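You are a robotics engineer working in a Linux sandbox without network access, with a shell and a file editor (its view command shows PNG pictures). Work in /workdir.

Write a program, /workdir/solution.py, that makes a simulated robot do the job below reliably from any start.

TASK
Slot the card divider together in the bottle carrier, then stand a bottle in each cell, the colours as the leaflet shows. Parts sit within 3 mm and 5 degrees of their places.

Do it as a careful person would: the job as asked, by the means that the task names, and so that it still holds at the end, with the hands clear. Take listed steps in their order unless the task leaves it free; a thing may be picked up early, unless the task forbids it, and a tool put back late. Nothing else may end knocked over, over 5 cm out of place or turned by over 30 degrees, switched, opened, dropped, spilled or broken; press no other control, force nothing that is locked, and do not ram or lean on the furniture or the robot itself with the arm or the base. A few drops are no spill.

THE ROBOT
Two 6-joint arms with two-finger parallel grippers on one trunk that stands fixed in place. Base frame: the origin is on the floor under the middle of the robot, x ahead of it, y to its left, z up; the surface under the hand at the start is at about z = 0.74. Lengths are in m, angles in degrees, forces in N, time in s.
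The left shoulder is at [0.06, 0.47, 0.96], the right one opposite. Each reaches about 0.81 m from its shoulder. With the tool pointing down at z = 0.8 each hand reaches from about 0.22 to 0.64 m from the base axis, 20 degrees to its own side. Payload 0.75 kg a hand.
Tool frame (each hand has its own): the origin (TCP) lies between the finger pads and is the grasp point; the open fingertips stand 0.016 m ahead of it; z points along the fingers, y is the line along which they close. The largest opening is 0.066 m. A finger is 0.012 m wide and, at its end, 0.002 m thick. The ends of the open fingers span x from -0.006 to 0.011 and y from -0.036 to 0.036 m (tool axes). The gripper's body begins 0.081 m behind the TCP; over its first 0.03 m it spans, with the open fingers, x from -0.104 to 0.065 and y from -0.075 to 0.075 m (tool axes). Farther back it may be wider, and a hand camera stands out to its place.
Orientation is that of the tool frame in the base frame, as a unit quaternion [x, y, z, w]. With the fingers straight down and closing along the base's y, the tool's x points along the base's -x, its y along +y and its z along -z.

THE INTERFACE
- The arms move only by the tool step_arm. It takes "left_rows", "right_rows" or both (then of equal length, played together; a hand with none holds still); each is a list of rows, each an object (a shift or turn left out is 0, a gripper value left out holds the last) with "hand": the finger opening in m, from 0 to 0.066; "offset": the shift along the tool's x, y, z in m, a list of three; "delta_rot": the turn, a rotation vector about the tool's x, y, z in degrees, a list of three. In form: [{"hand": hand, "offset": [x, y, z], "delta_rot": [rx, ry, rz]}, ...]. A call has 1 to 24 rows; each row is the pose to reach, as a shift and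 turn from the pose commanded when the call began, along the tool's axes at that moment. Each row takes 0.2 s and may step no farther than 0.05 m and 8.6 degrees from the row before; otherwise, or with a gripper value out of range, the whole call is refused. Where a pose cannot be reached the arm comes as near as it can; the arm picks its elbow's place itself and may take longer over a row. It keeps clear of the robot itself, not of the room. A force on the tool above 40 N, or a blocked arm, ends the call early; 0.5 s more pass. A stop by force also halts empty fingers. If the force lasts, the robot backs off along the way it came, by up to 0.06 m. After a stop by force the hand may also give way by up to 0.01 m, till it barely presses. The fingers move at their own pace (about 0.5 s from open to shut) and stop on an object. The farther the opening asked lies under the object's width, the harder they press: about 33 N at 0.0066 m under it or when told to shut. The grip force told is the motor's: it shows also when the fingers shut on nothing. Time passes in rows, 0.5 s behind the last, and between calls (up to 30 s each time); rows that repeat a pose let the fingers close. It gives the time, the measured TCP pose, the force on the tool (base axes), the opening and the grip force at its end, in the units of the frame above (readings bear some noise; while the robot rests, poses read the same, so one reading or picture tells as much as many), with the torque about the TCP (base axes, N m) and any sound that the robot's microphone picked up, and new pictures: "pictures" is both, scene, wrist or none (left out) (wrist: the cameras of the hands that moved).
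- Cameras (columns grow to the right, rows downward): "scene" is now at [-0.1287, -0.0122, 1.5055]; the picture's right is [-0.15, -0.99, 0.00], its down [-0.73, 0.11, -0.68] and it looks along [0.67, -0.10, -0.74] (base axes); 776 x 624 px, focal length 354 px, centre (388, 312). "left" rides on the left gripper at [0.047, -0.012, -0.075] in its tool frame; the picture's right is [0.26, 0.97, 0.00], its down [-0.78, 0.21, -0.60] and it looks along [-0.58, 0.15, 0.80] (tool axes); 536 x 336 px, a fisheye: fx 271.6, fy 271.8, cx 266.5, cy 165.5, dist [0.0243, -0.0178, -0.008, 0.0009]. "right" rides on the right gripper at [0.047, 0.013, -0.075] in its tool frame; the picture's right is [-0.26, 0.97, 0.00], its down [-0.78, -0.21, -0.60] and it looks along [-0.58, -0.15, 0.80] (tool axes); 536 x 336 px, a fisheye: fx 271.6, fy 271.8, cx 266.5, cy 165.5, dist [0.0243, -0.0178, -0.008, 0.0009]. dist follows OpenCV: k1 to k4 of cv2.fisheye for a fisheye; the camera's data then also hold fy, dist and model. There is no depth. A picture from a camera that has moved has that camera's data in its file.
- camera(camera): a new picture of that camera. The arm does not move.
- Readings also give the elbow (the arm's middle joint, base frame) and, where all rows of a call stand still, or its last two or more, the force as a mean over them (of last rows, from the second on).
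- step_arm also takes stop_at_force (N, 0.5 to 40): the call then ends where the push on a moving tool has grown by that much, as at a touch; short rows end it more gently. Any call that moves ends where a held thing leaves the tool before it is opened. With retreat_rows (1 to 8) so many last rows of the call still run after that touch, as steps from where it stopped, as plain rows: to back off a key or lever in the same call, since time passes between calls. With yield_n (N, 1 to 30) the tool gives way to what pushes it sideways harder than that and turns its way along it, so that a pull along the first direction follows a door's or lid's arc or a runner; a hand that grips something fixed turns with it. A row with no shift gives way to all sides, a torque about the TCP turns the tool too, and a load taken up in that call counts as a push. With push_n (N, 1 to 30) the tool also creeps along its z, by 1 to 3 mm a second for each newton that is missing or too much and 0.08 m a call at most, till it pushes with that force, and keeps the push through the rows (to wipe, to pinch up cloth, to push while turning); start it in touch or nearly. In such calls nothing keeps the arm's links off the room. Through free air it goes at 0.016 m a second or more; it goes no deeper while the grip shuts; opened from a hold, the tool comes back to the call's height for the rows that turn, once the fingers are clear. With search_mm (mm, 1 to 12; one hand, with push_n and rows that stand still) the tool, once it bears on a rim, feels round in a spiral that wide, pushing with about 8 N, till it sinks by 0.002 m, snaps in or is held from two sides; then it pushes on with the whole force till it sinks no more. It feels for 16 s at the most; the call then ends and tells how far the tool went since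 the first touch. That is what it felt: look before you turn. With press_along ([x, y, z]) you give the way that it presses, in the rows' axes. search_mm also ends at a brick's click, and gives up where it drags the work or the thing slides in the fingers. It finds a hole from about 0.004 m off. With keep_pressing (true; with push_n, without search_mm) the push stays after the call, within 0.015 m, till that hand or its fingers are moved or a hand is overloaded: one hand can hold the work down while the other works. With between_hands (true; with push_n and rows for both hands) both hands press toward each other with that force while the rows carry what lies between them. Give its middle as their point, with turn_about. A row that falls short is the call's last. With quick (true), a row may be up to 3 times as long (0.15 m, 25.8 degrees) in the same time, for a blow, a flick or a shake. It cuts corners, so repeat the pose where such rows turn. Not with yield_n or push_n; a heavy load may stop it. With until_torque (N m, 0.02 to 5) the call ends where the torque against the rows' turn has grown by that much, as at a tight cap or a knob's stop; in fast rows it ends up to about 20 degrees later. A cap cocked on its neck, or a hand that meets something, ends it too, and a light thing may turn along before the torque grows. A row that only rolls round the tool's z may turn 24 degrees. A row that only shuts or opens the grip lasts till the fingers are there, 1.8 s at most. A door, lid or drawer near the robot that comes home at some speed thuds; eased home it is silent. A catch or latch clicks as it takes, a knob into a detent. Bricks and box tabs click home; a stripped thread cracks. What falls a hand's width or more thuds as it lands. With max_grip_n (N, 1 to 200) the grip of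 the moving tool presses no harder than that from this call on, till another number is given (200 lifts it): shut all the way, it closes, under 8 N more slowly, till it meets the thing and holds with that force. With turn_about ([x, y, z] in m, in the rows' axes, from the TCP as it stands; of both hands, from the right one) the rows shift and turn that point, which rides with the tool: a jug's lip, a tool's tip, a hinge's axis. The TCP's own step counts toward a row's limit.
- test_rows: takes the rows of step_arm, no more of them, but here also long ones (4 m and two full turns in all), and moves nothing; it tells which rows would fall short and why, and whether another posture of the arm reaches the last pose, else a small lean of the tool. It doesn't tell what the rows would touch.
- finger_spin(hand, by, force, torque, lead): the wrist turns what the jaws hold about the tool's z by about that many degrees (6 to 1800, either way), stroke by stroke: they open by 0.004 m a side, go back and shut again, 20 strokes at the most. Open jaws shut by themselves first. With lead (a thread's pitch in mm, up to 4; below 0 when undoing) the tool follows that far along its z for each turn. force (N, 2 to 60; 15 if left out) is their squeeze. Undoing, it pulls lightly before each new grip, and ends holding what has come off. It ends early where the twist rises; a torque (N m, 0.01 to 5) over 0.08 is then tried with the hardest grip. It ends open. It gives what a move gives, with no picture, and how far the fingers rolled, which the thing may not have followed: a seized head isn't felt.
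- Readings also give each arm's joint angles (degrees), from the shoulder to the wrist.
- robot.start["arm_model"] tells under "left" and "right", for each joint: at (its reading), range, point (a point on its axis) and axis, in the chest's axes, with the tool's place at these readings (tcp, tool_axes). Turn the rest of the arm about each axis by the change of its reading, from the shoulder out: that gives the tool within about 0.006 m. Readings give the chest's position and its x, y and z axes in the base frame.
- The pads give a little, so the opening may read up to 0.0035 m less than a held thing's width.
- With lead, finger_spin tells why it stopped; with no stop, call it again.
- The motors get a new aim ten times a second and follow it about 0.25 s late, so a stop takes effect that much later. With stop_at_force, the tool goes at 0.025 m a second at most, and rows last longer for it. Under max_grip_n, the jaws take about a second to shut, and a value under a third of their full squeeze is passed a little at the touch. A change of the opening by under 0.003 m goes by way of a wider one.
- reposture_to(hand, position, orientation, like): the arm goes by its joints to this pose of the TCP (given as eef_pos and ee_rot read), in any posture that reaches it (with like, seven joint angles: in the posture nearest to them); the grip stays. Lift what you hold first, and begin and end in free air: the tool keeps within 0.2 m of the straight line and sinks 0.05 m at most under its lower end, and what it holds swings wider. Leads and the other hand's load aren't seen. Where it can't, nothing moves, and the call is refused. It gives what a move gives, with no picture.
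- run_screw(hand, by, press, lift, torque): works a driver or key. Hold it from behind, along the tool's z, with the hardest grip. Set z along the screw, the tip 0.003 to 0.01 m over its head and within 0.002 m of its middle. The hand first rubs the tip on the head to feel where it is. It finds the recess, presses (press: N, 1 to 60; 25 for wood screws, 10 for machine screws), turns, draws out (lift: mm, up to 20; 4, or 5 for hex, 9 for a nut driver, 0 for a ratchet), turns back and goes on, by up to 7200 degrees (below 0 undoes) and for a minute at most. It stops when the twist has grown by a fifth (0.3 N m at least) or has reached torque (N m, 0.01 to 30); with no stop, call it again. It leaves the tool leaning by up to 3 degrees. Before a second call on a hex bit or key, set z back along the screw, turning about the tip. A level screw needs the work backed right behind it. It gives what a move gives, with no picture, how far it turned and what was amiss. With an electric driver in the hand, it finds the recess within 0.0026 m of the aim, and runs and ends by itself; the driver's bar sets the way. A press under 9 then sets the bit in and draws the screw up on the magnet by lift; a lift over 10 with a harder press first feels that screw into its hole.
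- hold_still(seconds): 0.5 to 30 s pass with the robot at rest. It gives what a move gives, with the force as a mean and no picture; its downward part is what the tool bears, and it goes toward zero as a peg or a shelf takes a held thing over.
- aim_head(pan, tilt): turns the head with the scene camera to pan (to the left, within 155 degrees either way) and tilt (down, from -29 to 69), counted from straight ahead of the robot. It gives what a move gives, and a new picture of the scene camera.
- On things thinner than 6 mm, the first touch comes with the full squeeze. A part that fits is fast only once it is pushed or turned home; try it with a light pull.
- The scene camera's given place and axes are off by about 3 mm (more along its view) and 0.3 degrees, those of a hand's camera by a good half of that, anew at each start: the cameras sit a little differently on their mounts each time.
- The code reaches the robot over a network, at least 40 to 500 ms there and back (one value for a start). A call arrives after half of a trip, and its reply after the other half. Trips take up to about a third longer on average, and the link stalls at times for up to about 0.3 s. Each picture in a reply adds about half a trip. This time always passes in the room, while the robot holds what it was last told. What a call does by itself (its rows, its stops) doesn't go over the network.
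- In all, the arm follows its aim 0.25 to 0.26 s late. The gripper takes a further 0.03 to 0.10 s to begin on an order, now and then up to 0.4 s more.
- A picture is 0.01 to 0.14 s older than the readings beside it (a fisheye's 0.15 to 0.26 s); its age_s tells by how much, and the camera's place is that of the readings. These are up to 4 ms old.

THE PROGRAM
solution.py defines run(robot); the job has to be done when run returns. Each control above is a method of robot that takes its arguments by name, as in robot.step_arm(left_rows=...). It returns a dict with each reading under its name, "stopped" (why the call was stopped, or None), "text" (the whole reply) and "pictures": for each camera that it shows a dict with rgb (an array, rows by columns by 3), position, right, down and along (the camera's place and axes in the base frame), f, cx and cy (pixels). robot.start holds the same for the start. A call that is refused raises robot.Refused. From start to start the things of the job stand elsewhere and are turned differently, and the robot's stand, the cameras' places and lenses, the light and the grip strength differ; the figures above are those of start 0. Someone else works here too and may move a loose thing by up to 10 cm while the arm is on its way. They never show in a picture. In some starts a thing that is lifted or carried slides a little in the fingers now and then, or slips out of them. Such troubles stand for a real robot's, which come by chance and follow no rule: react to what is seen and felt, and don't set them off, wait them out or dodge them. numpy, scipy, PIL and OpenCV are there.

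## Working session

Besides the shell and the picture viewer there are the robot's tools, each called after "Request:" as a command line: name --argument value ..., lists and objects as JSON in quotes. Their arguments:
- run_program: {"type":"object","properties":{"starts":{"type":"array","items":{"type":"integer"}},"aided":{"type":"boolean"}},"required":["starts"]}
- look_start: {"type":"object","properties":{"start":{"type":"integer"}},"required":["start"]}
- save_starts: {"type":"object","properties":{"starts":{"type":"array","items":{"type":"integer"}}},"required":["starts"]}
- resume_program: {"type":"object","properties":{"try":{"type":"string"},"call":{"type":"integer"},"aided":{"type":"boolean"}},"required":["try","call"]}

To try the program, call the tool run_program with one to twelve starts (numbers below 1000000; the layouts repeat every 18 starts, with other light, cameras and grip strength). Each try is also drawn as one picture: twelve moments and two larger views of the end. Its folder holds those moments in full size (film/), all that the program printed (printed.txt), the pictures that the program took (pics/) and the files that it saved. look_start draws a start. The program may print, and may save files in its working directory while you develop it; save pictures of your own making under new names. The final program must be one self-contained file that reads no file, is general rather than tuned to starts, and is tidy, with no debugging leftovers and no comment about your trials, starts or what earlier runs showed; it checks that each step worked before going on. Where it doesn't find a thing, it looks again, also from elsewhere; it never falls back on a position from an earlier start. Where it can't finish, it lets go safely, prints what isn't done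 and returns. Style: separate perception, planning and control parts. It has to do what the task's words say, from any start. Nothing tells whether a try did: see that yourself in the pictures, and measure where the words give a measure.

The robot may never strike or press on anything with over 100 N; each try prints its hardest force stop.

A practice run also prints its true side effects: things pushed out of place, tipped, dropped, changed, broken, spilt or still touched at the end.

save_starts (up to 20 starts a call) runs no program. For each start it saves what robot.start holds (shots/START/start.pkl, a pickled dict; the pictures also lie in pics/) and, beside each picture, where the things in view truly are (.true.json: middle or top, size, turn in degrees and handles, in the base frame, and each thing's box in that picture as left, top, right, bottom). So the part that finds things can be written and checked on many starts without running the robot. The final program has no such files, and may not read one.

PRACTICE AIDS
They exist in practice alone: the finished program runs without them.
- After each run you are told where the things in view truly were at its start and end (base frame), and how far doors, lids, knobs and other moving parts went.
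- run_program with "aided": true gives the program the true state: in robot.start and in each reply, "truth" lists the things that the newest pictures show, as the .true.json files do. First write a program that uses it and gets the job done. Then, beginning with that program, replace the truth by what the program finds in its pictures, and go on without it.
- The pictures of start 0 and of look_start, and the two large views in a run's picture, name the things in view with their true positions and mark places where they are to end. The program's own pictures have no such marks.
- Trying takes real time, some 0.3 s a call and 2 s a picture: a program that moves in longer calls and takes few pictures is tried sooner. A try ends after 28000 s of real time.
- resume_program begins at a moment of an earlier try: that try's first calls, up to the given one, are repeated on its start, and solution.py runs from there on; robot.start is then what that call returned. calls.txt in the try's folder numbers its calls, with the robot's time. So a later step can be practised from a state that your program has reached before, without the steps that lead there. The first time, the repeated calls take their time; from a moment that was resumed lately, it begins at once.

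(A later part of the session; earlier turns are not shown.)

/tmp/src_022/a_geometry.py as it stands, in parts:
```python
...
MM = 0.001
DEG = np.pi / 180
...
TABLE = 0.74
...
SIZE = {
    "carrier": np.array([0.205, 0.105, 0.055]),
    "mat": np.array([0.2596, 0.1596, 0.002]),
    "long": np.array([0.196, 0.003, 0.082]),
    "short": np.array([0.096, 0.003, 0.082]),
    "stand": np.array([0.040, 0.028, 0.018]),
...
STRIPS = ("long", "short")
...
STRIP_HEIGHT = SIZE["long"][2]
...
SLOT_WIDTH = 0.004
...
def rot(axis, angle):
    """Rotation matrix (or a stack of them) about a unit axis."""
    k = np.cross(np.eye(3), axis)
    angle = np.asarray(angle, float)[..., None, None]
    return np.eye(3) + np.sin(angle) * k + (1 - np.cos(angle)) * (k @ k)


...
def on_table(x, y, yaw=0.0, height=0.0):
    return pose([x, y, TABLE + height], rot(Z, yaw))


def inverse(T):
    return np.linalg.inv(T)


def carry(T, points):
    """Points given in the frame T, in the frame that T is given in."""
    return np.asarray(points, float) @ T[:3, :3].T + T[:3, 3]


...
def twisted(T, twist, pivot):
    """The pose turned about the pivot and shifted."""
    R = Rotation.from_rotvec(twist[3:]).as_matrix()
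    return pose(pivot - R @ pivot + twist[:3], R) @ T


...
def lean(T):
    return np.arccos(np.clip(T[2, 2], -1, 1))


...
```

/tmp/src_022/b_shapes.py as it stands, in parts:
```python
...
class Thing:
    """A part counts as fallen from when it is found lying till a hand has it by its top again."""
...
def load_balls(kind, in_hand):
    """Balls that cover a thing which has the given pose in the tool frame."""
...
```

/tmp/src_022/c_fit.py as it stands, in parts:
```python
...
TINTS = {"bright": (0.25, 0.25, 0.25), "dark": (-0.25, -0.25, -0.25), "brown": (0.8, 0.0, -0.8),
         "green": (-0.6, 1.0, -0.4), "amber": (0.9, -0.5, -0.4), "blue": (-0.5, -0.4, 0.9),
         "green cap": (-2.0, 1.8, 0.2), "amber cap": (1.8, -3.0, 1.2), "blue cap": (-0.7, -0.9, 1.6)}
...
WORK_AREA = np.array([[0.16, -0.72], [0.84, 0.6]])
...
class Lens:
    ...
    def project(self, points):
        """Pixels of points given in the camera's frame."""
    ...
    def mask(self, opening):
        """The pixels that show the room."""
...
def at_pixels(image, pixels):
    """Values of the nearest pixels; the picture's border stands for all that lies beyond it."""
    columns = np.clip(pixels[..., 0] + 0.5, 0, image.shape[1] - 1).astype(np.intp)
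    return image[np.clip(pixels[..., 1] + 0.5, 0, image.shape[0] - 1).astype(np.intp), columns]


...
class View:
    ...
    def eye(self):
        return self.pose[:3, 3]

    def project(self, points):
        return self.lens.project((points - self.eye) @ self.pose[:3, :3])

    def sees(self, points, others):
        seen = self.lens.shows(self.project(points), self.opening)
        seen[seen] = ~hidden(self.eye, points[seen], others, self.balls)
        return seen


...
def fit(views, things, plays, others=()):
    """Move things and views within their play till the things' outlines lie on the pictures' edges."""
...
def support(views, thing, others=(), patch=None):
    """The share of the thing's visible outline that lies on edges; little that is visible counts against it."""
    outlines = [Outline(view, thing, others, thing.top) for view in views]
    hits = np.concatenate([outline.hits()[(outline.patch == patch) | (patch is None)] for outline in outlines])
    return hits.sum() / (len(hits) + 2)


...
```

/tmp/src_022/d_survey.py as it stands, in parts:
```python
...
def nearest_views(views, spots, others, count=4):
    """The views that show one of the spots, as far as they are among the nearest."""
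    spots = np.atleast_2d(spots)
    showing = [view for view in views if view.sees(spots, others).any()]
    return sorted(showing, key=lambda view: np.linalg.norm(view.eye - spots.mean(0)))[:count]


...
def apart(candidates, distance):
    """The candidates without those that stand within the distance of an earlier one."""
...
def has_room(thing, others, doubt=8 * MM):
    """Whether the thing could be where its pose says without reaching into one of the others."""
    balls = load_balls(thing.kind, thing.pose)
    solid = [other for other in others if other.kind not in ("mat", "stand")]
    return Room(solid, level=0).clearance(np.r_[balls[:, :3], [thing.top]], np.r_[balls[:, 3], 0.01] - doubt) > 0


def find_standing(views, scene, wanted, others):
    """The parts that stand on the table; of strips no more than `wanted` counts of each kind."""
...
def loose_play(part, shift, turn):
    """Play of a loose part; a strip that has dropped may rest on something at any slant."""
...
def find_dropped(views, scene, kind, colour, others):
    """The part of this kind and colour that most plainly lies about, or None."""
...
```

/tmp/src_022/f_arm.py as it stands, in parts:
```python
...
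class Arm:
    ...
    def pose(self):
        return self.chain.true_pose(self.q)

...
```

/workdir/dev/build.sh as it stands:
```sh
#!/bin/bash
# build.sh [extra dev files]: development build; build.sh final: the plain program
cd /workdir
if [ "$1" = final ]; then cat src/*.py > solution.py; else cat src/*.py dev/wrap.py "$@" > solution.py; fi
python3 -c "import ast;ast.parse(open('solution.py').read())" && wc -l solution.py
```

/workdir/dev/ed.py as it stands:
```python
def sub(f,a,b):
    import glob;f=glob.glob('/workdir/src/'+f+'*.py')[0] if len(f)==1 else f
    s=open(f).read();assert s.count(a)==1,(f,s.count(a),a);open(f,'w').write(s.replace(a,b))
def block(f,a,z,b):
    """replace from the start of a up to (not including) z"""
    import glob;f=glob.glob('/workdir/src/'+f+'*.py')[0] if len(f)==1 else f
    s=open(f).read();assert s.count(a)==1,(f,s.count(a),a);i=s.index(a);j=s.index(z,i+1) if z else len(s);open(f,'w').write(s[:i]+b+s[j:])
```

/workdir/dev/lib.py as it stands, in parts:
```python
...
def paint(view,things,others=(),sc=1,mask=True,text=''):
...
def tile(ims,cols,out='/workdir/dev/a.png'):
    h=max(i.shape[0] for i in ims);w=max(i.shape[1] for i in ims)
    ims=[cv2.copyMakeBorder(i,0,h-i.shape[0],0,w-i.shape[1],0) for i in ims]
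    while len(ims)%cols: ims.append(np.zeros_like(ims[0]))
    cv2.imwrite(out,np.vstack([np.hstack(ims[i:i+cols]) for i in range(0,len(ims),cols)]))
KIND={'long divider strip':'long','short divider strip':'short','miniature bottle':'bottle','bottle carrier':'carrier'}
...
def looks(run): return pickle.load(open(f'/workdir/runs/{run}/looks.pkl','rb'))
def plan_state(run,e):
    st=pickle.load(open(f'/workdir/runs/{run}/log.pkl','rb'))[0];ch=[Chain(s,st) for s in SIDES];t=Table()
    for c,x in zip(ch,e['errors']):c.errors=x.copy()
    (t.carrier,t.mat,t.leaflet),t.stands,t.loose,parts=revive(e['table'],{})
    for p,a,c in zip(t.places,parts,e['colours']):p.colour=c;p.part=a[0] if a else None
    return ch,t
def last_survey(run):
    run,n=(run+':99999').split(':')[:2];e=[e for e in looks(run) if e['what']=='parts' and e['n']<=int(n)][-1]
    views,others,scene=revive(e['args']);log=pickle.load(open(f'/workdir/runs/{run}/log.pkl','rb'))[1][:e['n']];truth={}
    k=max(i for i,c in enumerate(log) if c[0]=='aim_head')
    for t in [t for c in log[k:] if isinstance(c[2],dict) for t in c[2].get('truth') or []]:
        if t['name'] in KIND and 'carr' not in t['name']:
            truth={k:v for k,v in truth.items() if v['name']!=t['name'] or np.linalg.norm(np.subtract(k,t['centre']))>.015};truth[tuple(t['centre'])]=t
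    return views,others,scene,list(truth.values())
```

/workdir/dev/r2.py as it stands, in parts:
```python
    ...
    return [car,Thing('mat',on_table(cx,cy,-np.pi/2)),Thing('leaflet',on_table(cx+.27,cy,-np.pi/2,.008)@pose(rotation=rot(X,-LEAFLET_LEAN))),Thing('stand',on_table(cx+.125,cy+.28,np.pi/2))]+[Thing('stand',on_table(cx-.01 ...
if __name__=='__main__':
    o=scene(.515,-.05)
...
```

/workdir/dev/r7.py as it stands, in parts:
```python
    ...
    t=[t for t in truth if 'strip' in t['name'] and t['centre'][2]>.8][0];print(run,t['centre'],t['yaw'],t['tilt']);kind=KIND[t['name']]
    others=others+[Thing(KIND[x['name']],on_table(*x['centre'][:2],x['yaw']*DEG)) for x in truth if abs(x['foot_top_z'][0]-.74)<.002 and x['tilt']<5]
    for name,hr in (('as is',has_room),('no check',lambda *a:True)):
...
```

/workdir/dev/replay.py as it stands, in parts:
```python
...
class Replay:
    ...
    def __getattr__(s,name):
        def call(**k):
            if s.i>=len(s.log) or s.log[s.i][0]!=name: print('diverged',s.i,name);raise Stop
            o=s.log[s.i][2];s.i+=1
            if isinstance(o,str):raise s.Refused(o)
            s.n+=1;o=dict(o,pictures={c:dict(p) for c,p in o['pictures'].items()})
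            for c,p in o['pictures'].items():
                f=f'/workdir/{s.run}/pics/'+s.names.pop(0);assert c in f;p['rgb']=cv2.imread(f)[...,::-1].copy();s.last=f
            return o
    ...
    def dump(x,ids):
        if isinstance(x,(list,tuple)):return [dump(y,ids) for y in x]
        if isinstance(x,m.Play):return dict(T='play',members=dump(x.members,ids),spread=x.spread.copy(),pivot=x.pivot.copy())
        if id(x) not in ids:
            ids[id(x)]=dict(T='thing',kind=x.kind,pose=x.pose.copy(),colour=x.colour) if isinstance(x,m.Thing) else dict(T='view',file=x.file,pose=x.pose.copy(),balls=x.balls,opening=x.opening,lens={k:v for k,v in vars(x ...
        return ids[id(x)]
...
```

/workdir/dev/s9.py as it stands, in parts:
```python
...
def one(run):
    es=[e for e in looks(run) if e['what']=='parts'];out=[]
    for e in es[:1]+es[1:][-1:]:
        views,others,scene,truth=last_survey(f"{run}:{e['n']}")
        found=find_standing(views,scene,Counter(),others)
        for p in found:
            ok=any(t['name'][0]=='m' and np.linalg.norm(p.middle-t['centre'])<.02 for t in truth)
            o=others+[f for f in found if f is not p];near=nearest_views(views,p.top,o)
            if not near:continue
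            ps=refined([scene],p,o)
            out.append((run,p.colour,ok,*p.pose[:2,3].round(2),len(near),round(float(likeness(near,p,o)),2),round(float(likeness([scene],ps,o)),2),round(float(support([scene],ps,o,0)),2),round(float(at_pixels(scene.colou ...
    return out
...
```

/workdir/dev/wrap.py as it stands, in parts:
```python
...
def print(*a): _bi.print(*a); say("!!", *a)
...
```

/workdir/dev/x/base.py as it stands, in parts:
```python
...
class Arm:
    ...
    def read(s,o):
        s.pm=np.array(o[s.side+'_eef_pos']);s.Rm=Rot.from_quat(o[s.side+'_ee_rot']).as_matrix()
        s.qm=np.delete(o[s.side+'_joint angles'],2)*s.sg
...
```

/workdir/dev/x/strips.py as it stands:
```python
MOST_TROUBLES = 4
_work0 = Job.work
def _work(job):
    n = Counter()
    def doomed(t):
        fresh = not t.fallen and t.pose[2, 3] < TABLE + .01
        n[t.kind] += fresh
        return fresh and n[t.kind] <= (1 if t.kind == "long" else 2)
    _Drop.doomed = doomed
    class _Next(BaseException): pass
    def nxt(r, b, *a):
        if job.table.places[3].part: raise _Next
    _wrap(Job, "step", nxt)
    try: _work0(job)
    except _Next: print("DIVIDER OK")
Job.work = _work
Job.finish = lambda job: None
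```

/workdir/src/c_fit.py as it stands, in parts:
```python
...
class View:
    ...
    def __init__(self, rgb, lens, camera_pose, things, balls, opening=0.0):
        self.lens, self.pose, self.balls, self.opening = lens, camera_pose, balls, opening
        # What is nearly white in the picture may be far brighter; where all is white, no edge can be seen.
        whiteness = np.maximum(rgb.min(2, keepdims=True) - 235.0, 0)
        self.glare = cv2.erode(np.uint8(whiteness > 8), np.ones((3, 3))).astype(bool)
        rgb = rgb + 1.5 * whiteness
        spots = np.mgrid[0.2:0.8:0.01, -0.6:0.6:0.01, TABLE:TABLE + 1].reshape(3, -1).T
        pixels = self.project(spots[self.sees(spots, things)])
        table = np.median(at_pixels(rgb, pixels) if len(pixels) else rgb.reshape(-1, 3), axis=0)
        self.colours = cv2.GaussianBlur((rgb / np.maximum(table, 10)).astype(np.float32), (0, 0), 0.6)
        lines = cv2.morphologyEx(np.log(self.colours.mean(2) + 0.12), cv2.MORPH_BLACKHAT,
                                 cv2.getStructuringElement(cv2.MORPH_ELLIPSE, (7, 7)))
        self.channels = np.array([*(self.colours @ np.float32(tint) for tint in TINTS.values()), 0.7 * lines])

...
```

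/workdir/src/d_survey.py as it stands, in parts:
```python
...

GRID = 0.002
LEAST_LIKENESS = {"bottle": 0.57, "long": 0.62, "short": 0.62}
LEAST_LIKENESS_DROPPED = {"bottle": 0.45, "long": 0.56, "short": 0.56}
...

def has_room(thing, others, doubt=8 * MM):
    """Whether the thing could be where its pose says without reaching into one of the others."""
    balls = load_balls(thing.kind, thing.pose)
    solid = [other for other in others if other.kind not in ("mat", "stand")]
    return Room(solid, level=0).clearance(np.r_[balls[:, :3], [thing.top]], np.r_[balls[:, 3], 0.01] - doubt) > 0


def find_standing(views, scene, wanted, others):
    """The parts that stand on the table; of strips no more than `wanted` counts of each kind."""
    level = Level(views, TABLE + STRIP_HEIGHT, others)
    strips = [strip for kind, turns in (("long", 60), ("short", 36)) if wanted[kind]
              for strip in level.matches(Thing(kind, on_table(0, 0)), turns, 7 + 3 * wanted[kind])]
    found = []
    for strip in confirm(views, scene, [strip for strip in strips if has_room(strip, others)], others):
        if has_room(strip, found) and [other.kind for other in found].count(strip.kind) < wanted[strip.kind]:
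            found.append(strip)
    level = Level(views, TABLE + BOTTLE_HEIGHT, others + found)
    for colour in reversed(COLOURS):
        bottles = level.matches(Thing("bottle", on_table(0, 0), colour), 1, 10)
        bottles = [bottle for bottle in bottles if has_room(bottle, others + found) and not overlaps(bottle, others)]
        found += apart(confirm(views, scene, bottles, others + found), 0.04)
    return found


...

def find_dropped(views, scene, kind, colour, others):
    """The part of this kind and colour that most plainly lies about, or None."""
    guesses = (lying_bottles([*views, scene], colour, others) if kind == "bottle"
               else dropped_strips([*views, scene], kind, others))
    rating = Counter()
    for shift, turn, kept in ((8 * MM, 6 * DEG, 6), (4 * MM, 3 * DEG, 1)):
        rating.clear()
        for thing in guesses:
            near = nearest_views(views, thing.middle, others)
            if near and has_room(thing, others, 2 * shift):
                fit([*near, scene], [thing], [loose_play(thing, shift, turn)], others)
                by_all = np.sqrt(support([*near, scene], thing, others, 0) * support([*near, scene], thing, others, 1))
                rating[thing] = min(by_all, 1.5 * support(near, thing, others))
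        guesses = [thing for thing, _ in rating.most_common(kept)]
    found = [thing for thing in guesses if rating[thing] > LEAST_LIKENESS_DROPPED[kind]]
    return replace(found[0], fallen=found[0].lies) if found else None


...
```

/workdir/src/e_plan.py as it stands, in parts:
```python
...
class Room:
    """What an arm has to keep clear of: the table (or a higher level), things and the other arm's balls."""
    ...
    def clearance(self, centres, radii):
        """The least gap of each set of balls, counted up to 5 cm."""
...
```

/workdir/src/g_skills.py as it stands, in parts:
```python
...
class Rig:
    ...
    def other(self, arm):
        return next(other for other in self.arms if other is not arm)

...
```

```bash
cd /workdir/dev && sed -n 5,19p ../src/c_fit.py; ps aux | grep replay.py | head -3 | cut -c1-200; cat > r8.py <<'E'
"""cases of dropped strips: (run:n, truth)"""
from lib import *
def cases(run):
    log=pickle.load(open(f'/workdir/runs/{run}/log.pkl','rb'))[1];out={}
    for e in looks(run):
        if e['what']!='parts':continue
        k=max(i for i,c in enumerate(log[:e['n']]) if c[0]=='aim_head');truth={}
        for t in [t for c in log[k:e['n']] if isinstance(c[2],dict) for t in c[2].get('truth') or []]:
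            if t['name'] in KIND:
                truth={k:v for k,v in truth.items() if v['name']!=t['name'] or np.linalg.norm(np.subtract(v['centre'],t['centre']))>.015};truth[t['name'],tuple(t['centre'])]=t
        for t in truth.values():
            if 'strip' in t['name'] and (t['tilt']>8 or t['centre'][2]>.795):
                key=(t['name'],tuple(np.round(t['centre'],2)));n=len(e['args'][0])
                if key not in out or out[key][3]<n<=14:out[key]=(f"{run}:{e['n']}",t,list(truth.values()),n)
    return list(out.values())
if __name__=='__main__':
    C=[c for f in sorted(glob.glob('/workdir/runs/0*/looks.pkl')) if f.split('/')[-2]>='013' for c in cases(f.split('/')[-2])]
    pickle.dump(C,open('cases.pkl','wb'))
    for c in C:print(c[0],c[3],c[1]['name'][:5],c[1]['centre'],c[1]['tilt'],c[1]['foot_top_z'])
E
OMP_NUM_THREADS=1 python3 r8.py
```

```text
# ======================================================================================================================

COLOURS = ("clear", "green", "amber", "blue")
# Colour weights under which the inside of an outline reads higher than its outside.
TINTS = {"bright": (0.25, 0.25, 0.25), "dark": (-0.25, -0.25, -0.25), "brown": (0.8, 0.0, -0.8),
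         "green": (-0.6, 1.0, -0.4), "amber": (0.9, -0.5, -0.4), "blue": (-0.5, -0.4, 0.9),
         "green cap": (-2.0, 1.8, 0.2), "amber cap": (1.8, -3.0, 1.2), "blue cap": (-0.7, -0.9, 1.6)}
# Clear glass has no tint, but the thick foot of a bottle shows as a dark line.
CHANNELS = [*TINTS, "dark line"]
CONTRAST = 0.07
EDGE_NOISE = 1.5
LEAST_SUPPORT = 0.5
WORK_AREA = np.array([[0.16, -0.72], [0.84, 0.6]])
# The leaflet leans back, and its view of the filled carrier from above is at its lower right.
LEAFLET_LEAN, PLAN_MIDDLE, PLAN_PITCH = 30 * DEG, np.array([0.128, 0, 0.065]), 0.033
agent    10797  0.0  0.0   4324  2628 ?        S    02:34   0:00 grep replay.py
014_start34:175 7 long  [0.548, 0.178, 0.743] 90 [0.74, 0.746]
014_start34:175 7 short [0.459, -0.028, 0.798] 90 [0.797, 0.8]
014_start35:157 7 long  [0.683, 0.282, 0.752] 105 [0.74, 0.764]
014_start36:189 7 long  [0.586, 0.246, 0.797] 10 [0.739, 0.855]
014_start36:189 7 short [0.451, 0.239, 0.759] 90 [0.758, 0.761]
014_start36:189 7 short [0.441, -0.035, 0.796] 83 [0.786, 0.805]
014_start37:186 7 long  [0.628, 0.28, 0.769] 75 [0.756, 0.782]
014_start37:186 7 short [0.474, 0.149, 0.752] 78 [0.742, 0.762]
014_start37:186 7 short [0.464, 0.322, 0.759] 90 [0.758, 0.761]
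014_start38:156 7 long  [0.683, 0.231, 0.752] 105 [0.74, 0.764]
014_start39:190 7 long  [0.584, 0.015, 0.773] 72 [0.739, 0.806]
014_start39:190 7 short [0.459, -0.017, 0.798] 90 [0.797, 0.8]
014_start39:190 7 short [0.532, 0.184, 0.741] 90 [0.74, 0.743]
014_start40:169 7 long  [0.546, 0.281, 0.752] 105 [0.74, 0.763]
014_start40:169 7 short [0.455, 0.145, 0.743] 88 [0.74, 0.746]
014_start42:175 7 short [0.381, 0.01, 0.741] 90 [0.74, 0.743]
014_start42:175 7 short [0.567, 0.008, 0.829] 12 [0.785, 0.873]
014_start43:170 7 long  [0.596, 0.123, 0.743] 90 [0.74, 0.746]
014_start44:176 7 short [0.443, 0.164, 0.759] 90 [0.758, 0.761]
015_start46:157 7 short [0.568, 0.097, 0.743] 88 [0.74, 0.746]
015_start47:215 14 long  [0.548, 0.129, 0.743] 90 [0.74, 0.746]
015_start48:172 7 short [0.318, 0.101, 0.741] 90 [0.74, 0.743]
015_start49:129 14 long  [0.589, 0.348, 0.751] 103 [0.74, 0.762]
015_start50:105 7 long  [0.458, 0.106, 0.785] 74 [0.745, 0.826]
015_start52:126 14 long  [0.456, 0.005, 0.785] 74 [0.745, 0.826]
015_start54:168 14 short [0.453, 0.05, 0.832] 42 [0.769, 0.894]
015_start55:130 14 long  [0.465, -0.003, 0.818] 12 [0.758, 0.877]
026_start300:102 7 long  [0.455, -0.095, 0.786] 73 [0.745, 0.826]
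026_start302:176 7 short [0.448, 0.256, 0.753] 103 [0.742, 0.763]
026_start304:175 14 short [0.466, 0.008, 0.827] 0 [0.786, 0.869]
026_start305:98 7 long  [0.673, 0.282, 0.754] 108 [0.74, 0.768]
026_start306:99 7 long  [0.546, 0.28, 0.752] 104 [0.74, 0.763]
026_start306:220 14 short [0.466, 0.001, 0.819] 16 [0.778, 0.861]
026_start307:101 7 long  [0.6, 0.155, 0.741] 90 [0.74, 0.743]
```

```bash
cd /workdir/dev && cat > hull.py <<'E'
VOXEL = 0.005
BROWN = float(os.environ.get('BROWN', 0.2))

def card_volume(views, others):
    """The points over the table that show as card from wherever they are seen, and belong to no known thing."""
    (x0, y0), (x1, y1) = WORK_AREA
    points = np.mgrid[x0:x1:VOXEL, y0:y1:VOXEL, TABLE + MM:TABLE + 0.16:VOXEL].reshape(3, -1).T
    browns = [view.colours @ TINTS["brown"] > BROWN * (view.colours.mean(2) + 0.05) for view in views]
    shown = np.array([at_pixels(brown & view.lens.mask(view.opening), view.project(points))
                      for view, brown in zip(views, browns)])
    points, shown = points[shown.sum(0) >= 2], shown[:, shown.sum(0) >= 2]
    seen = np.array([view.sees(points, others) for view in views])
    kept = ((seen & shown).sum(0) >= np.maximum(0.8 * seen.sum(0), 2))
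    return points[kept], (seen & shown).sum(0)[kept]


def dropped_strips(views, kind, others):
    """Strips that fit into the volume of card at any slant, each both ways round."""
    points, votes = card_volume(views, others)
    if not len(points):
        return []
    volume, random = KDTree(points), np.random.default_rng(0)
    face = np.mgrid[-1:1:7j, 0:1, -1:1:4j].reshape(3, -1).T * (SIZE[kind] / 2 - 3 * MM)

    def outside(twists):
        R = Rotation.from_rotvec(twists[..., 3:].reshape(-1, 3)).as_matrix()
        spots = twists[..., :3].reshape(-1, 1, 3) + face @ np.swapaxes(R, 1, 2)
        return np.minimum(volume.query(spots, distance_upper_bound=0.015)[0], 0.015).mean(1).reshape(twists.shape[:-1])

    twists = np.c_[random.choice(points, 20000), Rotation.random(20000, random).as_rotvec()]
    twists = twists[np.argsort(outside(twists))[:40]]
    for size in np.geomspace(1, 0.1, 20):
        steps = size * random.normal(size=(len(twists), 30, 6)) * np.repeat([0.012, 12 * DEG], 3)
        steps[:, 0] = 0
        twists += steps[np.arange(len(twists)), outside(twists[:, None] + steps).argmin(1)]
    middles = [Thing(kind, twisted(np.eye(4), twist, np.zeros(3))) for twist in twists[np.argsort(outside(twists))]]
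    turns = np.arange(0, 360, 180 if kind == "long" else 90) * DEG
    return [Thing(kind, middle.pose @ pose(rotation=rot(Y, turn)) @ pose(-STRIP_HEIGHT / 2 * Z))
            for middle in apart(middles, 5 * MM)[:4] for turn in turns]
E
cat > r9.py <<'E'
from lib import *
import lib
from multiprocessing import Pool
old=dropped_strips
if sys.argv[1]!='src':exec(open('hull.py').read(),vars(lib))
C=pickle.load(open('cases.pkl','rb'))
def setup(c):
    views,others,scene,_=last_survey(c[0]);t=c[1];car=[x for x in c[2] if 'carr' in x['name']][0];off=(others[0].middle-car['centre'])*[1,1,0]
    f='/tmp/std_'+c[0]+'.pkl'
    st=[x for x in c[2] if abs(x['foot_top_z'][0]-.74)<.0015 and x['tilt']<5 and 'carr' not in x['name']]
    others=others+[Thing(KIND[x['name']],on_table(*(x['centre']+off)[:2],x['yaw']*DEG),'clear'*('mini' in x['name'])) for x in st]
    return views,others,scene,off
def f(c):
    views,others,scene,off=setup(c);t=c[1];kind=KIND[t['name']];t0=time.process_time()
    for k in range(sum(x[0]==c[0] and x[1]['name']==t['name'] for x in C)):
        if kind=='short' and k==0 and any(x[0]==c[0] and 'long' in x[1]['name'] for x in C):
            l=find_dropped(views,scene,'long','',others);others+=[l] if l else [];t0=time.process_time()
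        p=find_dropped(views,scene,kind,'',others)
        if not p:break
        e=np.linalg.norm(p.middle-off-t['centre'])/MM
        if e<20:break
        others.append(p)
    ok=bool(p) and e<7 and abs(lean(p.pose)/DEG-t['tilt'])<6
    return ok,c[0][:3]+c[0][9:],kind,t['tilt'],p and (round(e),round(lean(p.pose)/DEG)),round(time.process_time()-t0)
if __name__=='__main__':
    sel=[c for c in C if len(sys.argv)<3 or any(s in c[0] for s in sys.argv[2:])]
    with Pool(2) as p:R=p.map(f,sel,1)
    for r in R:
        if not r[0] or len(R)<8:print(*r)
    print(sys.argv[1],sum(r[0] for r in R),'of',len(R),'cpu',np.mean([r[-1] for r in R]))
E
cat > /tmp/e.py <<'E'
from ed import *
sub('d','''    """Whether the thing could be where its pose says without reaching into one of the others."""
    balls = load_balls(thing.kind, thing.pose)
''','''    """Whether the thing could be where its pose says without reaching into one of the others."""
    balls = load_balls(thing.kind, thing.pose)
    if thing.kind == "short":
        # Its slot may straddle an edge.
        balls = balls[np.abs(carry(inverse(thing.pose), balls[:, :3])[:, 0]) > SLOT_WIDTH]
''')
E
PYTHONPATH=. python3 /tmp/e.py; export OMP_NUM_THREADS=1; ls ../runs/026*/looks.pkl | wc -l;  timeout 570 python3 r9.py hull 304 306 start54 start55 start52
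```

```text
6
True 01552:126 long 74 (1, 73) 12
False 01554:168 short 42 None 13
True 01555:130 long 12 (0, 12) 9
True 026304:175 short 0 (2, 0) 12
True 026306:99 long 104 (2, 105) 6
False 026306:220 short 16 None 10
hull 4 of 6 cpu 10.333333333333334
```

```bash
cd /workdir/dev && cat > r10.py <<'E'
from r9 import *
ims=[]
for c in [c for c in C if any(s in c[0] for s in sys.argv[2:])]:
    views,others,scene,off=setup(c);t=c[1];kind=KIND[t['name']];m=t['centre']+off
    P,votes=lib.card_volume([*views,scene],others);G=lib.dropped_strips([*views,scene],kind,others)
    print(c[0],t['centre'],t['tilt'],len(P),(np.linalg.norm(P-m,axis=1)<.07).sum())
    R=[]
    for g in G:
        a=(round(np.linalg.norm(g.middle-m)/MM),round(lean(g.pose)/DEG));near=nearest_views(views,g.middle,others)
        if not near:print(a,'no views');continue
        for sh,tu in((8,6),(4,3)):fit([*near,scene],[g],[loose_play(g,sh*MM,tu*DEG)],others)
        R.append((round(np.linalg.norm(g.middle-m)/MM),round(lean(g.pose)/DEG),a,bool(has_room(g,others)),[round(float(support([*near,scene],g,others,k)),2) for k in (0,1)],round(float(support(near,g,others)),2),len(R),g))
    R.sort(key=lambda r:r[0]+abs(r[1]-t['tilt']))
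    for r in R[:3]:print('   ',r[:-1])
    for v in nearest_views(views,m,others)[:3]+[scene]:
        sc=3 if v is scene else 1.5;im=paint(v,[R[0][-1]] if R else [],others,sc,False)
        for u,w in v.project(P)*sc:
            if 0<u<im.shape[1] and 0<w<im.shape[0]:im[int(w),int(u)]=(255,0,0)
        u,w=(v.project(m)*sc).astype(int);r=165;ims.append(cv2.copyMakeBorder(im,r,r,r,r,0)[w:w+2*r,u:u+2*r])
tile(ims,4)
E
OMP_NUM_THREADS=1 python3 r10.py hull start54 306:220
```

```text
015_start54:168 [0.453, 0.05, 0.832] 42 8784 2148
    (0, 42, (3, 46), False, [0.84, 0.42], 0.75, 10)
    (0, 42, (4, 45), False, [0.84, 0.42], 0.75, 14)
    (10, 48, (3, 44), False, [0.55, 0.22], 0.46, 9)
026_start306:220 [0.466, 0.001, 0.819] 16 7305 1779
    (31, 4, (30, 29), False, [0.84, 0.53], 0.68, 12)
    (33, 1, (31, 11), False, [0.75, 0.45], 0.58, 4)
    (59, 3, (42, 10), False, [0.76, 0.54], 0.63, 0)
```

View /workdir/dev/a.png

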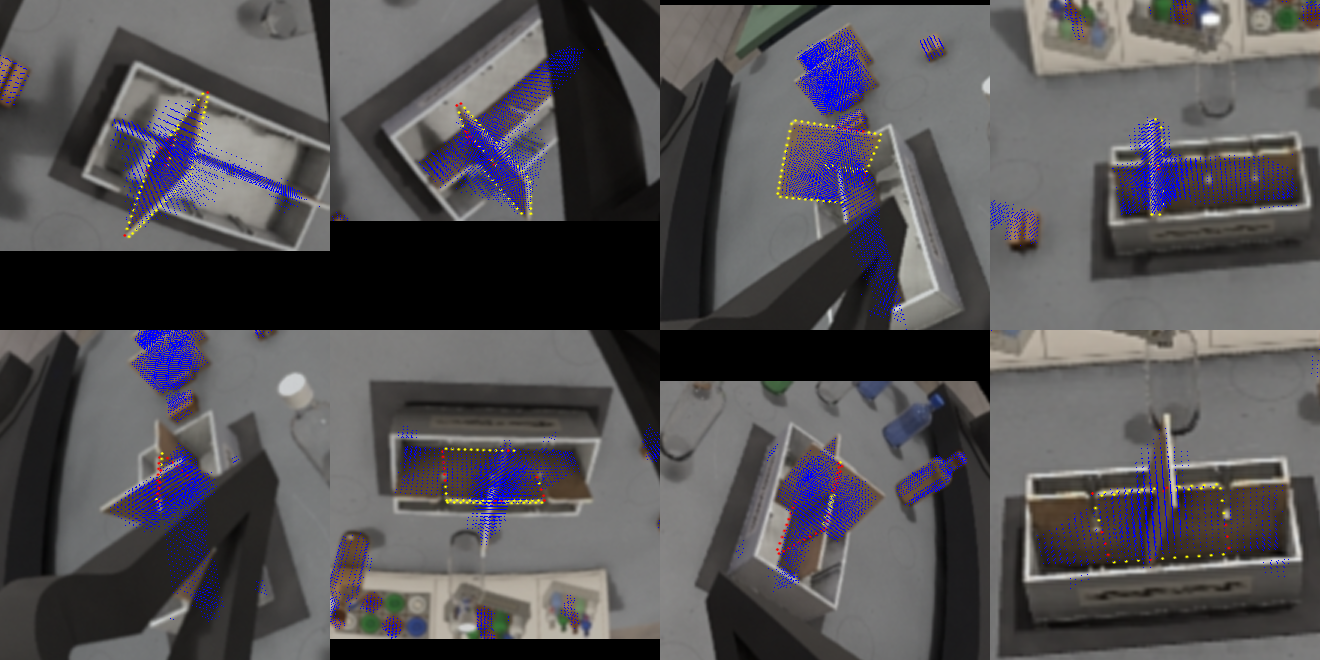

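```bash
cd /workdir/dev && cat > /tmp/e.py <<'E'
from ed import *
block('d','def has_room(','def find_standing(','''def has_room(thing, others, doubt=8 * MM, share=1.0):
    """Whether the thing, or that share of it, could be where its pose says without reaching into one of the others."""
    balls = np.r_[load_balls(thing.kind, thing.pose), [[*thing.top, 0.01]]]
    room = Room([other for other in others if other.kind not in ("mat", "stand")], level=0)
    return np.mean(room.clearance(balls[:, None, :3], balls[:, 3:] - doubt) > 0) >= share


''')
sub('d','''            if near and has_room(thing, others, 2 * shift):
''','''            if near and (has_room(thing, others, 2 * shift) if kind == "bottle" else has_room(thing, others, share=0.6)):
''')
sub('hull.py','''    points, shown = points[shown.sum(0) >= 2], shown[:, shown.sum(0) >= 2]
''','''    kept = shown.sum(0) >= 2
    known = Room([other for other in others if other.kind not in ("carrier", "mat", "stand")], level=0)
    kept[kept] = known.clearance(points[kept, None], 7 * MM) > 0
    points, shown = points[kept], shown[:, kept]
''')
E
PYTHONPATH=. python3 /tmp/e.py; export OMP_NUM_THREADS=1; pkill -f replay.py; ls ../runs/026*/looks.pkl | wc -l; python3 r8.py | grep "30[13]"; timeout 560 python3 r9.py hull
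```

```text
6
False 01437:186 short 90 None 12
False 01440:169 short 88 None 5
False 01442:175 short 90 None 4
False 01442:175 short 12 None 4
False 01549:129 long 103 None 9
False 026302:176 short 103 None 4
hull 28 of 34 cpu 6.9411764705882355
```

```bash
cd /workdir/dev && export OMP_NUM_THREADS=1; SRC=/tmp/src_022 timeout 575 python3 r9.py src
```

```text
False 01434:175 short 90 None 17
False 01436:189 short 83 None 28
False 01439:190 short 90 None 36
False 01440:169 short 88 None 15
False 01442:175 short 12 None 31
False 01554:168 short 42 None 21
False 01555:130 long 12 None 21
False 026304:175 short 0 None 18
False 026306:220 short 16 None 21
src 25 of 34 cpu 19.647058823529413
```

```bash
cd /workdir/dev && export OMP_NUM_THREADS=1; sed -i 's/R\[:3\]/R[:2]/; s/nearest_views(views,m,others)\[:3\]+\[scene\]/(nearest_views(views,m,others)*3)[:2]+[scene]/; s/tile(ims,4)/tile(ims,6)/; s/r=165/r=125/' r10.py; python3 r10.py hull start40 start42 start49 302 | cut -c1-150
```

```text
014_start40:169 [0.546, 0.281, 0.752] 105 14950 4298
    (2, 104, (3, 102), True, [0.89, 0.94], 0.92, 0)
    (2, 75, (3, 78), True, [0.9, 0.06], 0.59, 1)
014_start40:169 [0.455, 0.145, 0.743] 88 14950 2603
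    (136, 88, (141, 90), True, [0.39, 0.08], 0.31, 1)
    (139, 93, (141, 90), True, [0.35, 0.16], 0.31, 3)
014_start42:175 [0.381, 0.01, 0.741] 90 4575 0
    (398, 88, (388, 79), False, [0.41, 0.13], 0.42, 9)
    (398, 92, (388, 101), False, [0.4, 0.05], 0.38, 11)
014_start42:175 [0.567, 0.008, 0.829] 12 4575 694
    (285, 3, (275, 16), False, [0.77, 0.22], 0.61, 10)
    (291, 6, (281, 16), False, [0.79, 0.25], 0.59, 12)
015_start49:129 [0.589, 0.348, 0.751] 103 29027 4109
    (1059, 154, (1058, 142), True, [0.11, 0.14], 0.15, 5)
    (1057, 32, (1058, 38), True, [0.26, 0.02], 0.2, 4)
026_start302:176 [0.448, 0.256, 0.753] 103 4716 1679
    (958, 92, (955, 87), True, [0.18, 0.26], 0.37, 10)
    (957, 89, (955, 93), True, [0.19, 0.27], 0.38, 8)
```

View /workdir/dev/a.png

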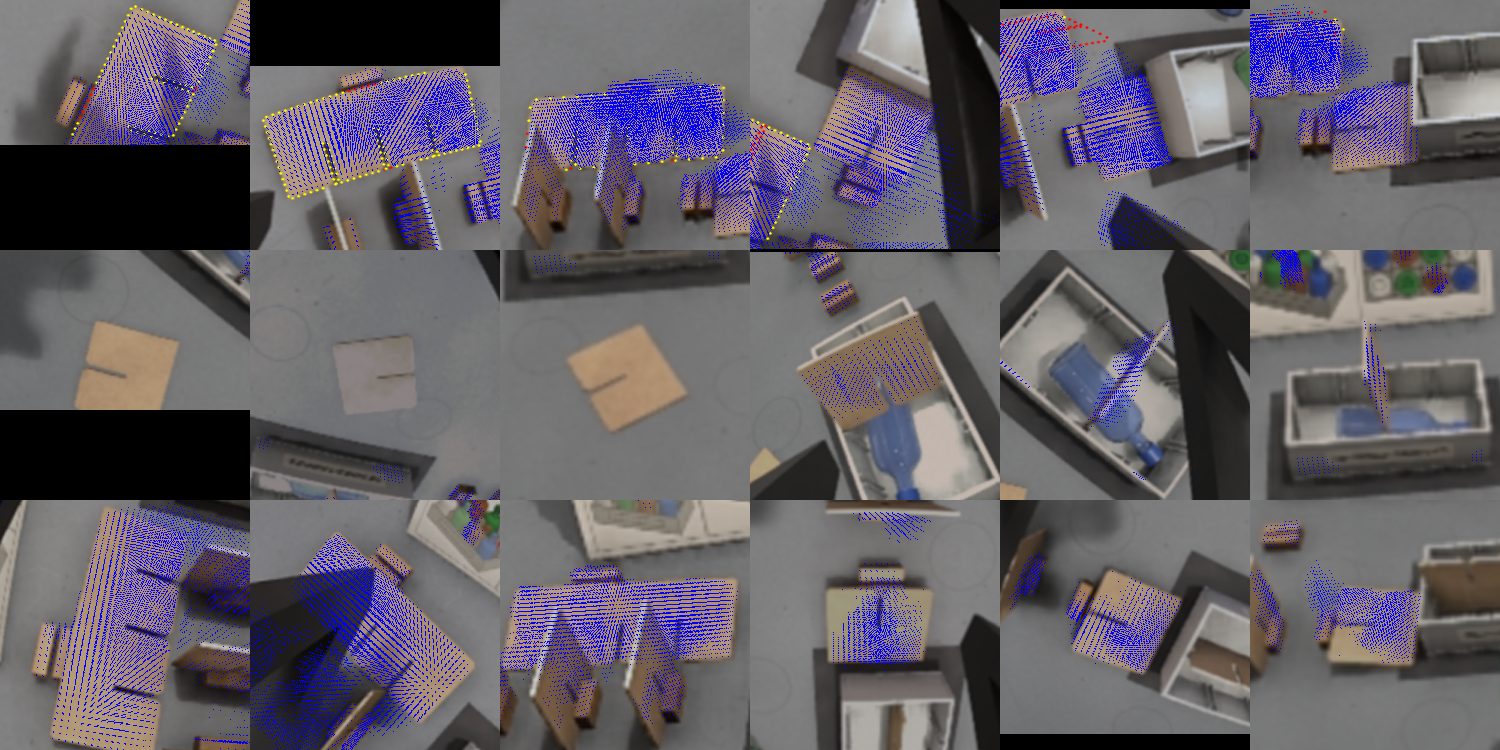

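```bash
cd /workdir/dev && cat > /tmp/e.py <<'E'
from ed import *
sub('c','''        rgb = rgb + 1.5 * whiteness
''','''        self.washed_out = rgb.max(2) > 240
        rgb = rgb + 1.5 * whiteness
''')
block('d','def dropped_strips(','def find_dropped(','''def card_volume(views, others):
    """The points over the table that show as brown from nearly wherever they are seen, and are in no known part."""
    (x0, y0), (x1, y1) = WORK_AREA
    points = np.mgrid[x0:x1:VOXEL, y0:y1:VOXEL, TABLE + MM:TABLE + 0.16:VOXEL].reshape(3, -1).T
    browns = [view.colours @ TINTS["brown"] > 0.2 * (view.colours.mean(2) + 0.05) for view in views]
    brown = np.array([at_pixels(image & view.lens.mask(view.opening), view.project(points))
                      for view, image in zip(views, browns)])
    known = Room([other for other in others if other.kind not in ("carrier", "mat", "stand")], level=0)
    kept = brown.sum(0) >= 2
    kept[kept] = known.clearance(points[kept, None], 7 * MM) > 0
    points, brown = points[kept], brown[:, kept]
    seen = np.array([view.sees(points, others) for view in views])
    unsure = np.array([at_pixels(view.washed_out, view.project(points)) for view in views])
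    return points[(seen & brown).sum(0) >= np.maximum(4 * (seen & ~brown & ~unsure).sum(0), 2)]


def dropped_strips(views, kind, others):
    """Strips that fit into the volume of card at any slant, each with its slots all ways round."""
    points, random = card_volume(views, others), np.random.default_rng(0)
    if not len(points):
        return []
    volume, face = KDTree(points), np.mgrid[-1:1:7j, 0:1, -1:1:4j].reshape(3, -1).T * (SIZE[kind] / 2 - 3 * MM)

    def outside(twists):
        turns = Rotation.from_rotvec(twists[..., 3:].reshape(-1, 3)).as_matrix()
        spots = twists[..., :3].reshape(-1, 1, 3) + face @ np.swapaxes(turns, 1, 2)
        distances = volume.query(spots, distance_upper_bound=3 * VOXEL)[0]
        return np.minimum(distances, 3 * VOXEL).mean(1).reshape(twists.shape[:-1])

    def best(twists, count, distance):
        twists, chosen = twists[np.argsort(outside(twists))], []
        while len(twists) and len(chosen) < count:
            chosen.append(twists[0])
            twists = twists[np.linalg.norm(twists[:, :2] - twists[0, :2], axis=1) > distance]
        return np.array(chosen)

    twists = best(np.c_[random.choice(points, 40000), Rotation.random(40000, random).as_rotvec()], 100, 0.01)
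    for size in np.geomspace(1, 0.1, 20):
        steps = size * random.normal(size=(len(twists), 30, 6)) * np.repeat([0.012, 12 * DEG], 3)
        steps[:, 0] = 0
        twists += steps[np.arange(len(twists)), outside(twists[:, None] + steps).argmin(1)]
    ways = pose(rotation=rot(Y, np.arange(0, 360, 180 if kind == "long" else 90) * DEG)) @ pose(-STRIP_HEIGHT / 2 * Z)
    return [Thing(kind, twisted(way, twist, np.zeros(3))) for twist in best(twists, 10, 0.04) for way in ways]


''')
sub('d','GRID = 0.002\n','GRID, VOXEL = 2 * MM, 5 * MM\n')
E
PYTHONPATH=. python3 /tmp/e.py; export OMP_NUM_THREADS=1; timeout 575 python3 r9.py src
```

```text
False 01440:169 short 88 None 8
False 01444:176 short 90 None 5
src 32 of 34 cpu 8.941176470588236
```

```bash
cd /workdir && export OMP_NUM_THREADS=1; sed -i 's/if s.i>=len(s.log) or/if s.i>=min(len(s.log),int(os.environ.get("UPTO",99999))) or/' dev/replay.py; (UPTO=149 python3 dev/replay.py runs/026_start303 > /tmp/rp3.txt 2>&1 &); cd dev; cat > r11.py <<'E'
from r9 import *
def g(run):
    log=pickle.load(open(f'/workdir/runs/{run}/log.pkl','rb'))[1];e=[e for e in looks(run) if e['what']=='parts'][0]
    truth=list({(t['name'],tuple(np.round(t['centre'],2))):t for c in log[:e['n']] if isinstance(c[2],dict) for t in c[2].get('truth') or [] if t['name'] in KIND}.values())
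    views,others,scene,off=setup((f"{run}:{e['n']}",None,truth));others+=[Thing('stand',o.pose) for o in others if o.kind in STRIPS]
    return run,[(p:=find_dropped(views,scene,k,'',others)) and p.middle for k in STRIPS]
for run in [f.split('/')[-2] for f in sorted(glob.glob('/workdir/runs/0[12][456]*/looks.pkl'))][::2]:print(*g(run),end='; ',flush=True)
E
timeout 450 python3 r11.py src; echo; python3 r10.py src start44 | cut -c1-150; cat /tmp/rp3.txt
```

```text
014_start34 [None, None]; 014_start36 [None, None]; 014_start38 [None, None]; 014_start40 [None, None]; 014_start43 [None, None]; 015_start45 [None, None]; 015_start47 [None, None]; 015_start49 [None, None]; 015_start52 [None, None]; 015_start55 [None, None]; 026_start300 [None, None]; 026_start304 [None, None]; 
runs/026_start303 diverged at 149 of 379
runs/026_start303 48 []Traceback (most recent call last):
  File "/workdir/dev/r10.py", line 5, in <module>
    P,votes=lib.card_volume([*views,scene],others);G=lib.dropped_strips([*views,scene],kind,others)
    ^^^^^^^
ValueError: too many values to unpack (expected 2)
```

```bash
cd /workdir/dev && export OMP_NUM_THREADS=1; sed -i 's/P,votes=/P=/' r10.py; python3 r8.py | grep 303; python3 r9.py src 303; python3 r10.py src start44 303 | cut -c1-150
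```

```text
026_start303:124 14 long  [0.6, 0.167, 0.811] 36 [0.739, 0.883]
True 026303:124 long 36 (0, 35) 17
src 1 of 1 cpu 17.0
014_start44:176 [0.443, 0.164, 0.759] 90 6881 3304
    (29, 95, (30, 90), True, [0.17, 0.09], 0.15, 1)
    (32, 85, (30, 90), True, [0.13, 0.02], 0.09, 3)
026_start303:124 [0.6, 0.167, 0.811] 36 3544 1525
(206, 157) no views
(206, 23) no views
    (0, 35, (2, 38), True, [0.83, 0.68], 0.81, 0)
    (51, 35, (59, 38), True, [0.54, 0.57], 0.56, 2)
```

View /workdir/dev/a.png

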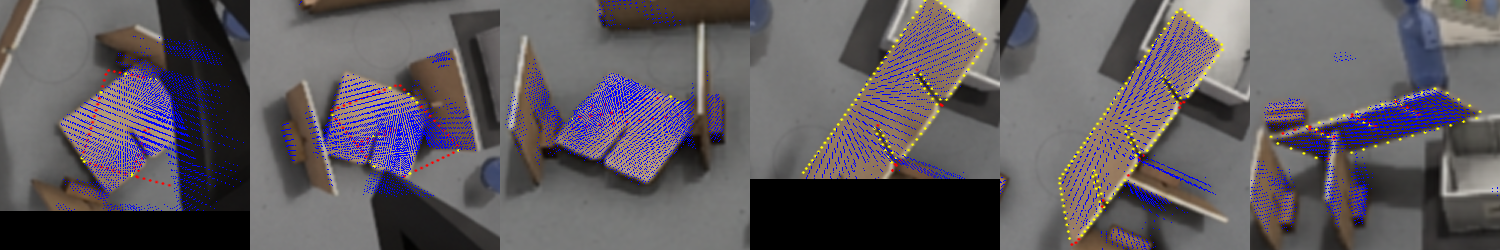

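```bash
cd /workdir && sed -i 's/(1 if t.kind == "long" else 2)/1/; s/MOST_TROUBLES = 4/MOST_TROUBLES = 5/' dev/x/strips.py && dev/build.sh && (cd dev && OMP_NUM_THREADS=1 timeout 300 python3 dry.py 3 | tail -3); dev/build.sh dev/x/drop.py dev/x/strips.py
```

```text
2397 solution.py
Done: the divider and all bottles are in place.
3 sim 656 pics 140 calls 345 cpu 63
2434 solution.py
```

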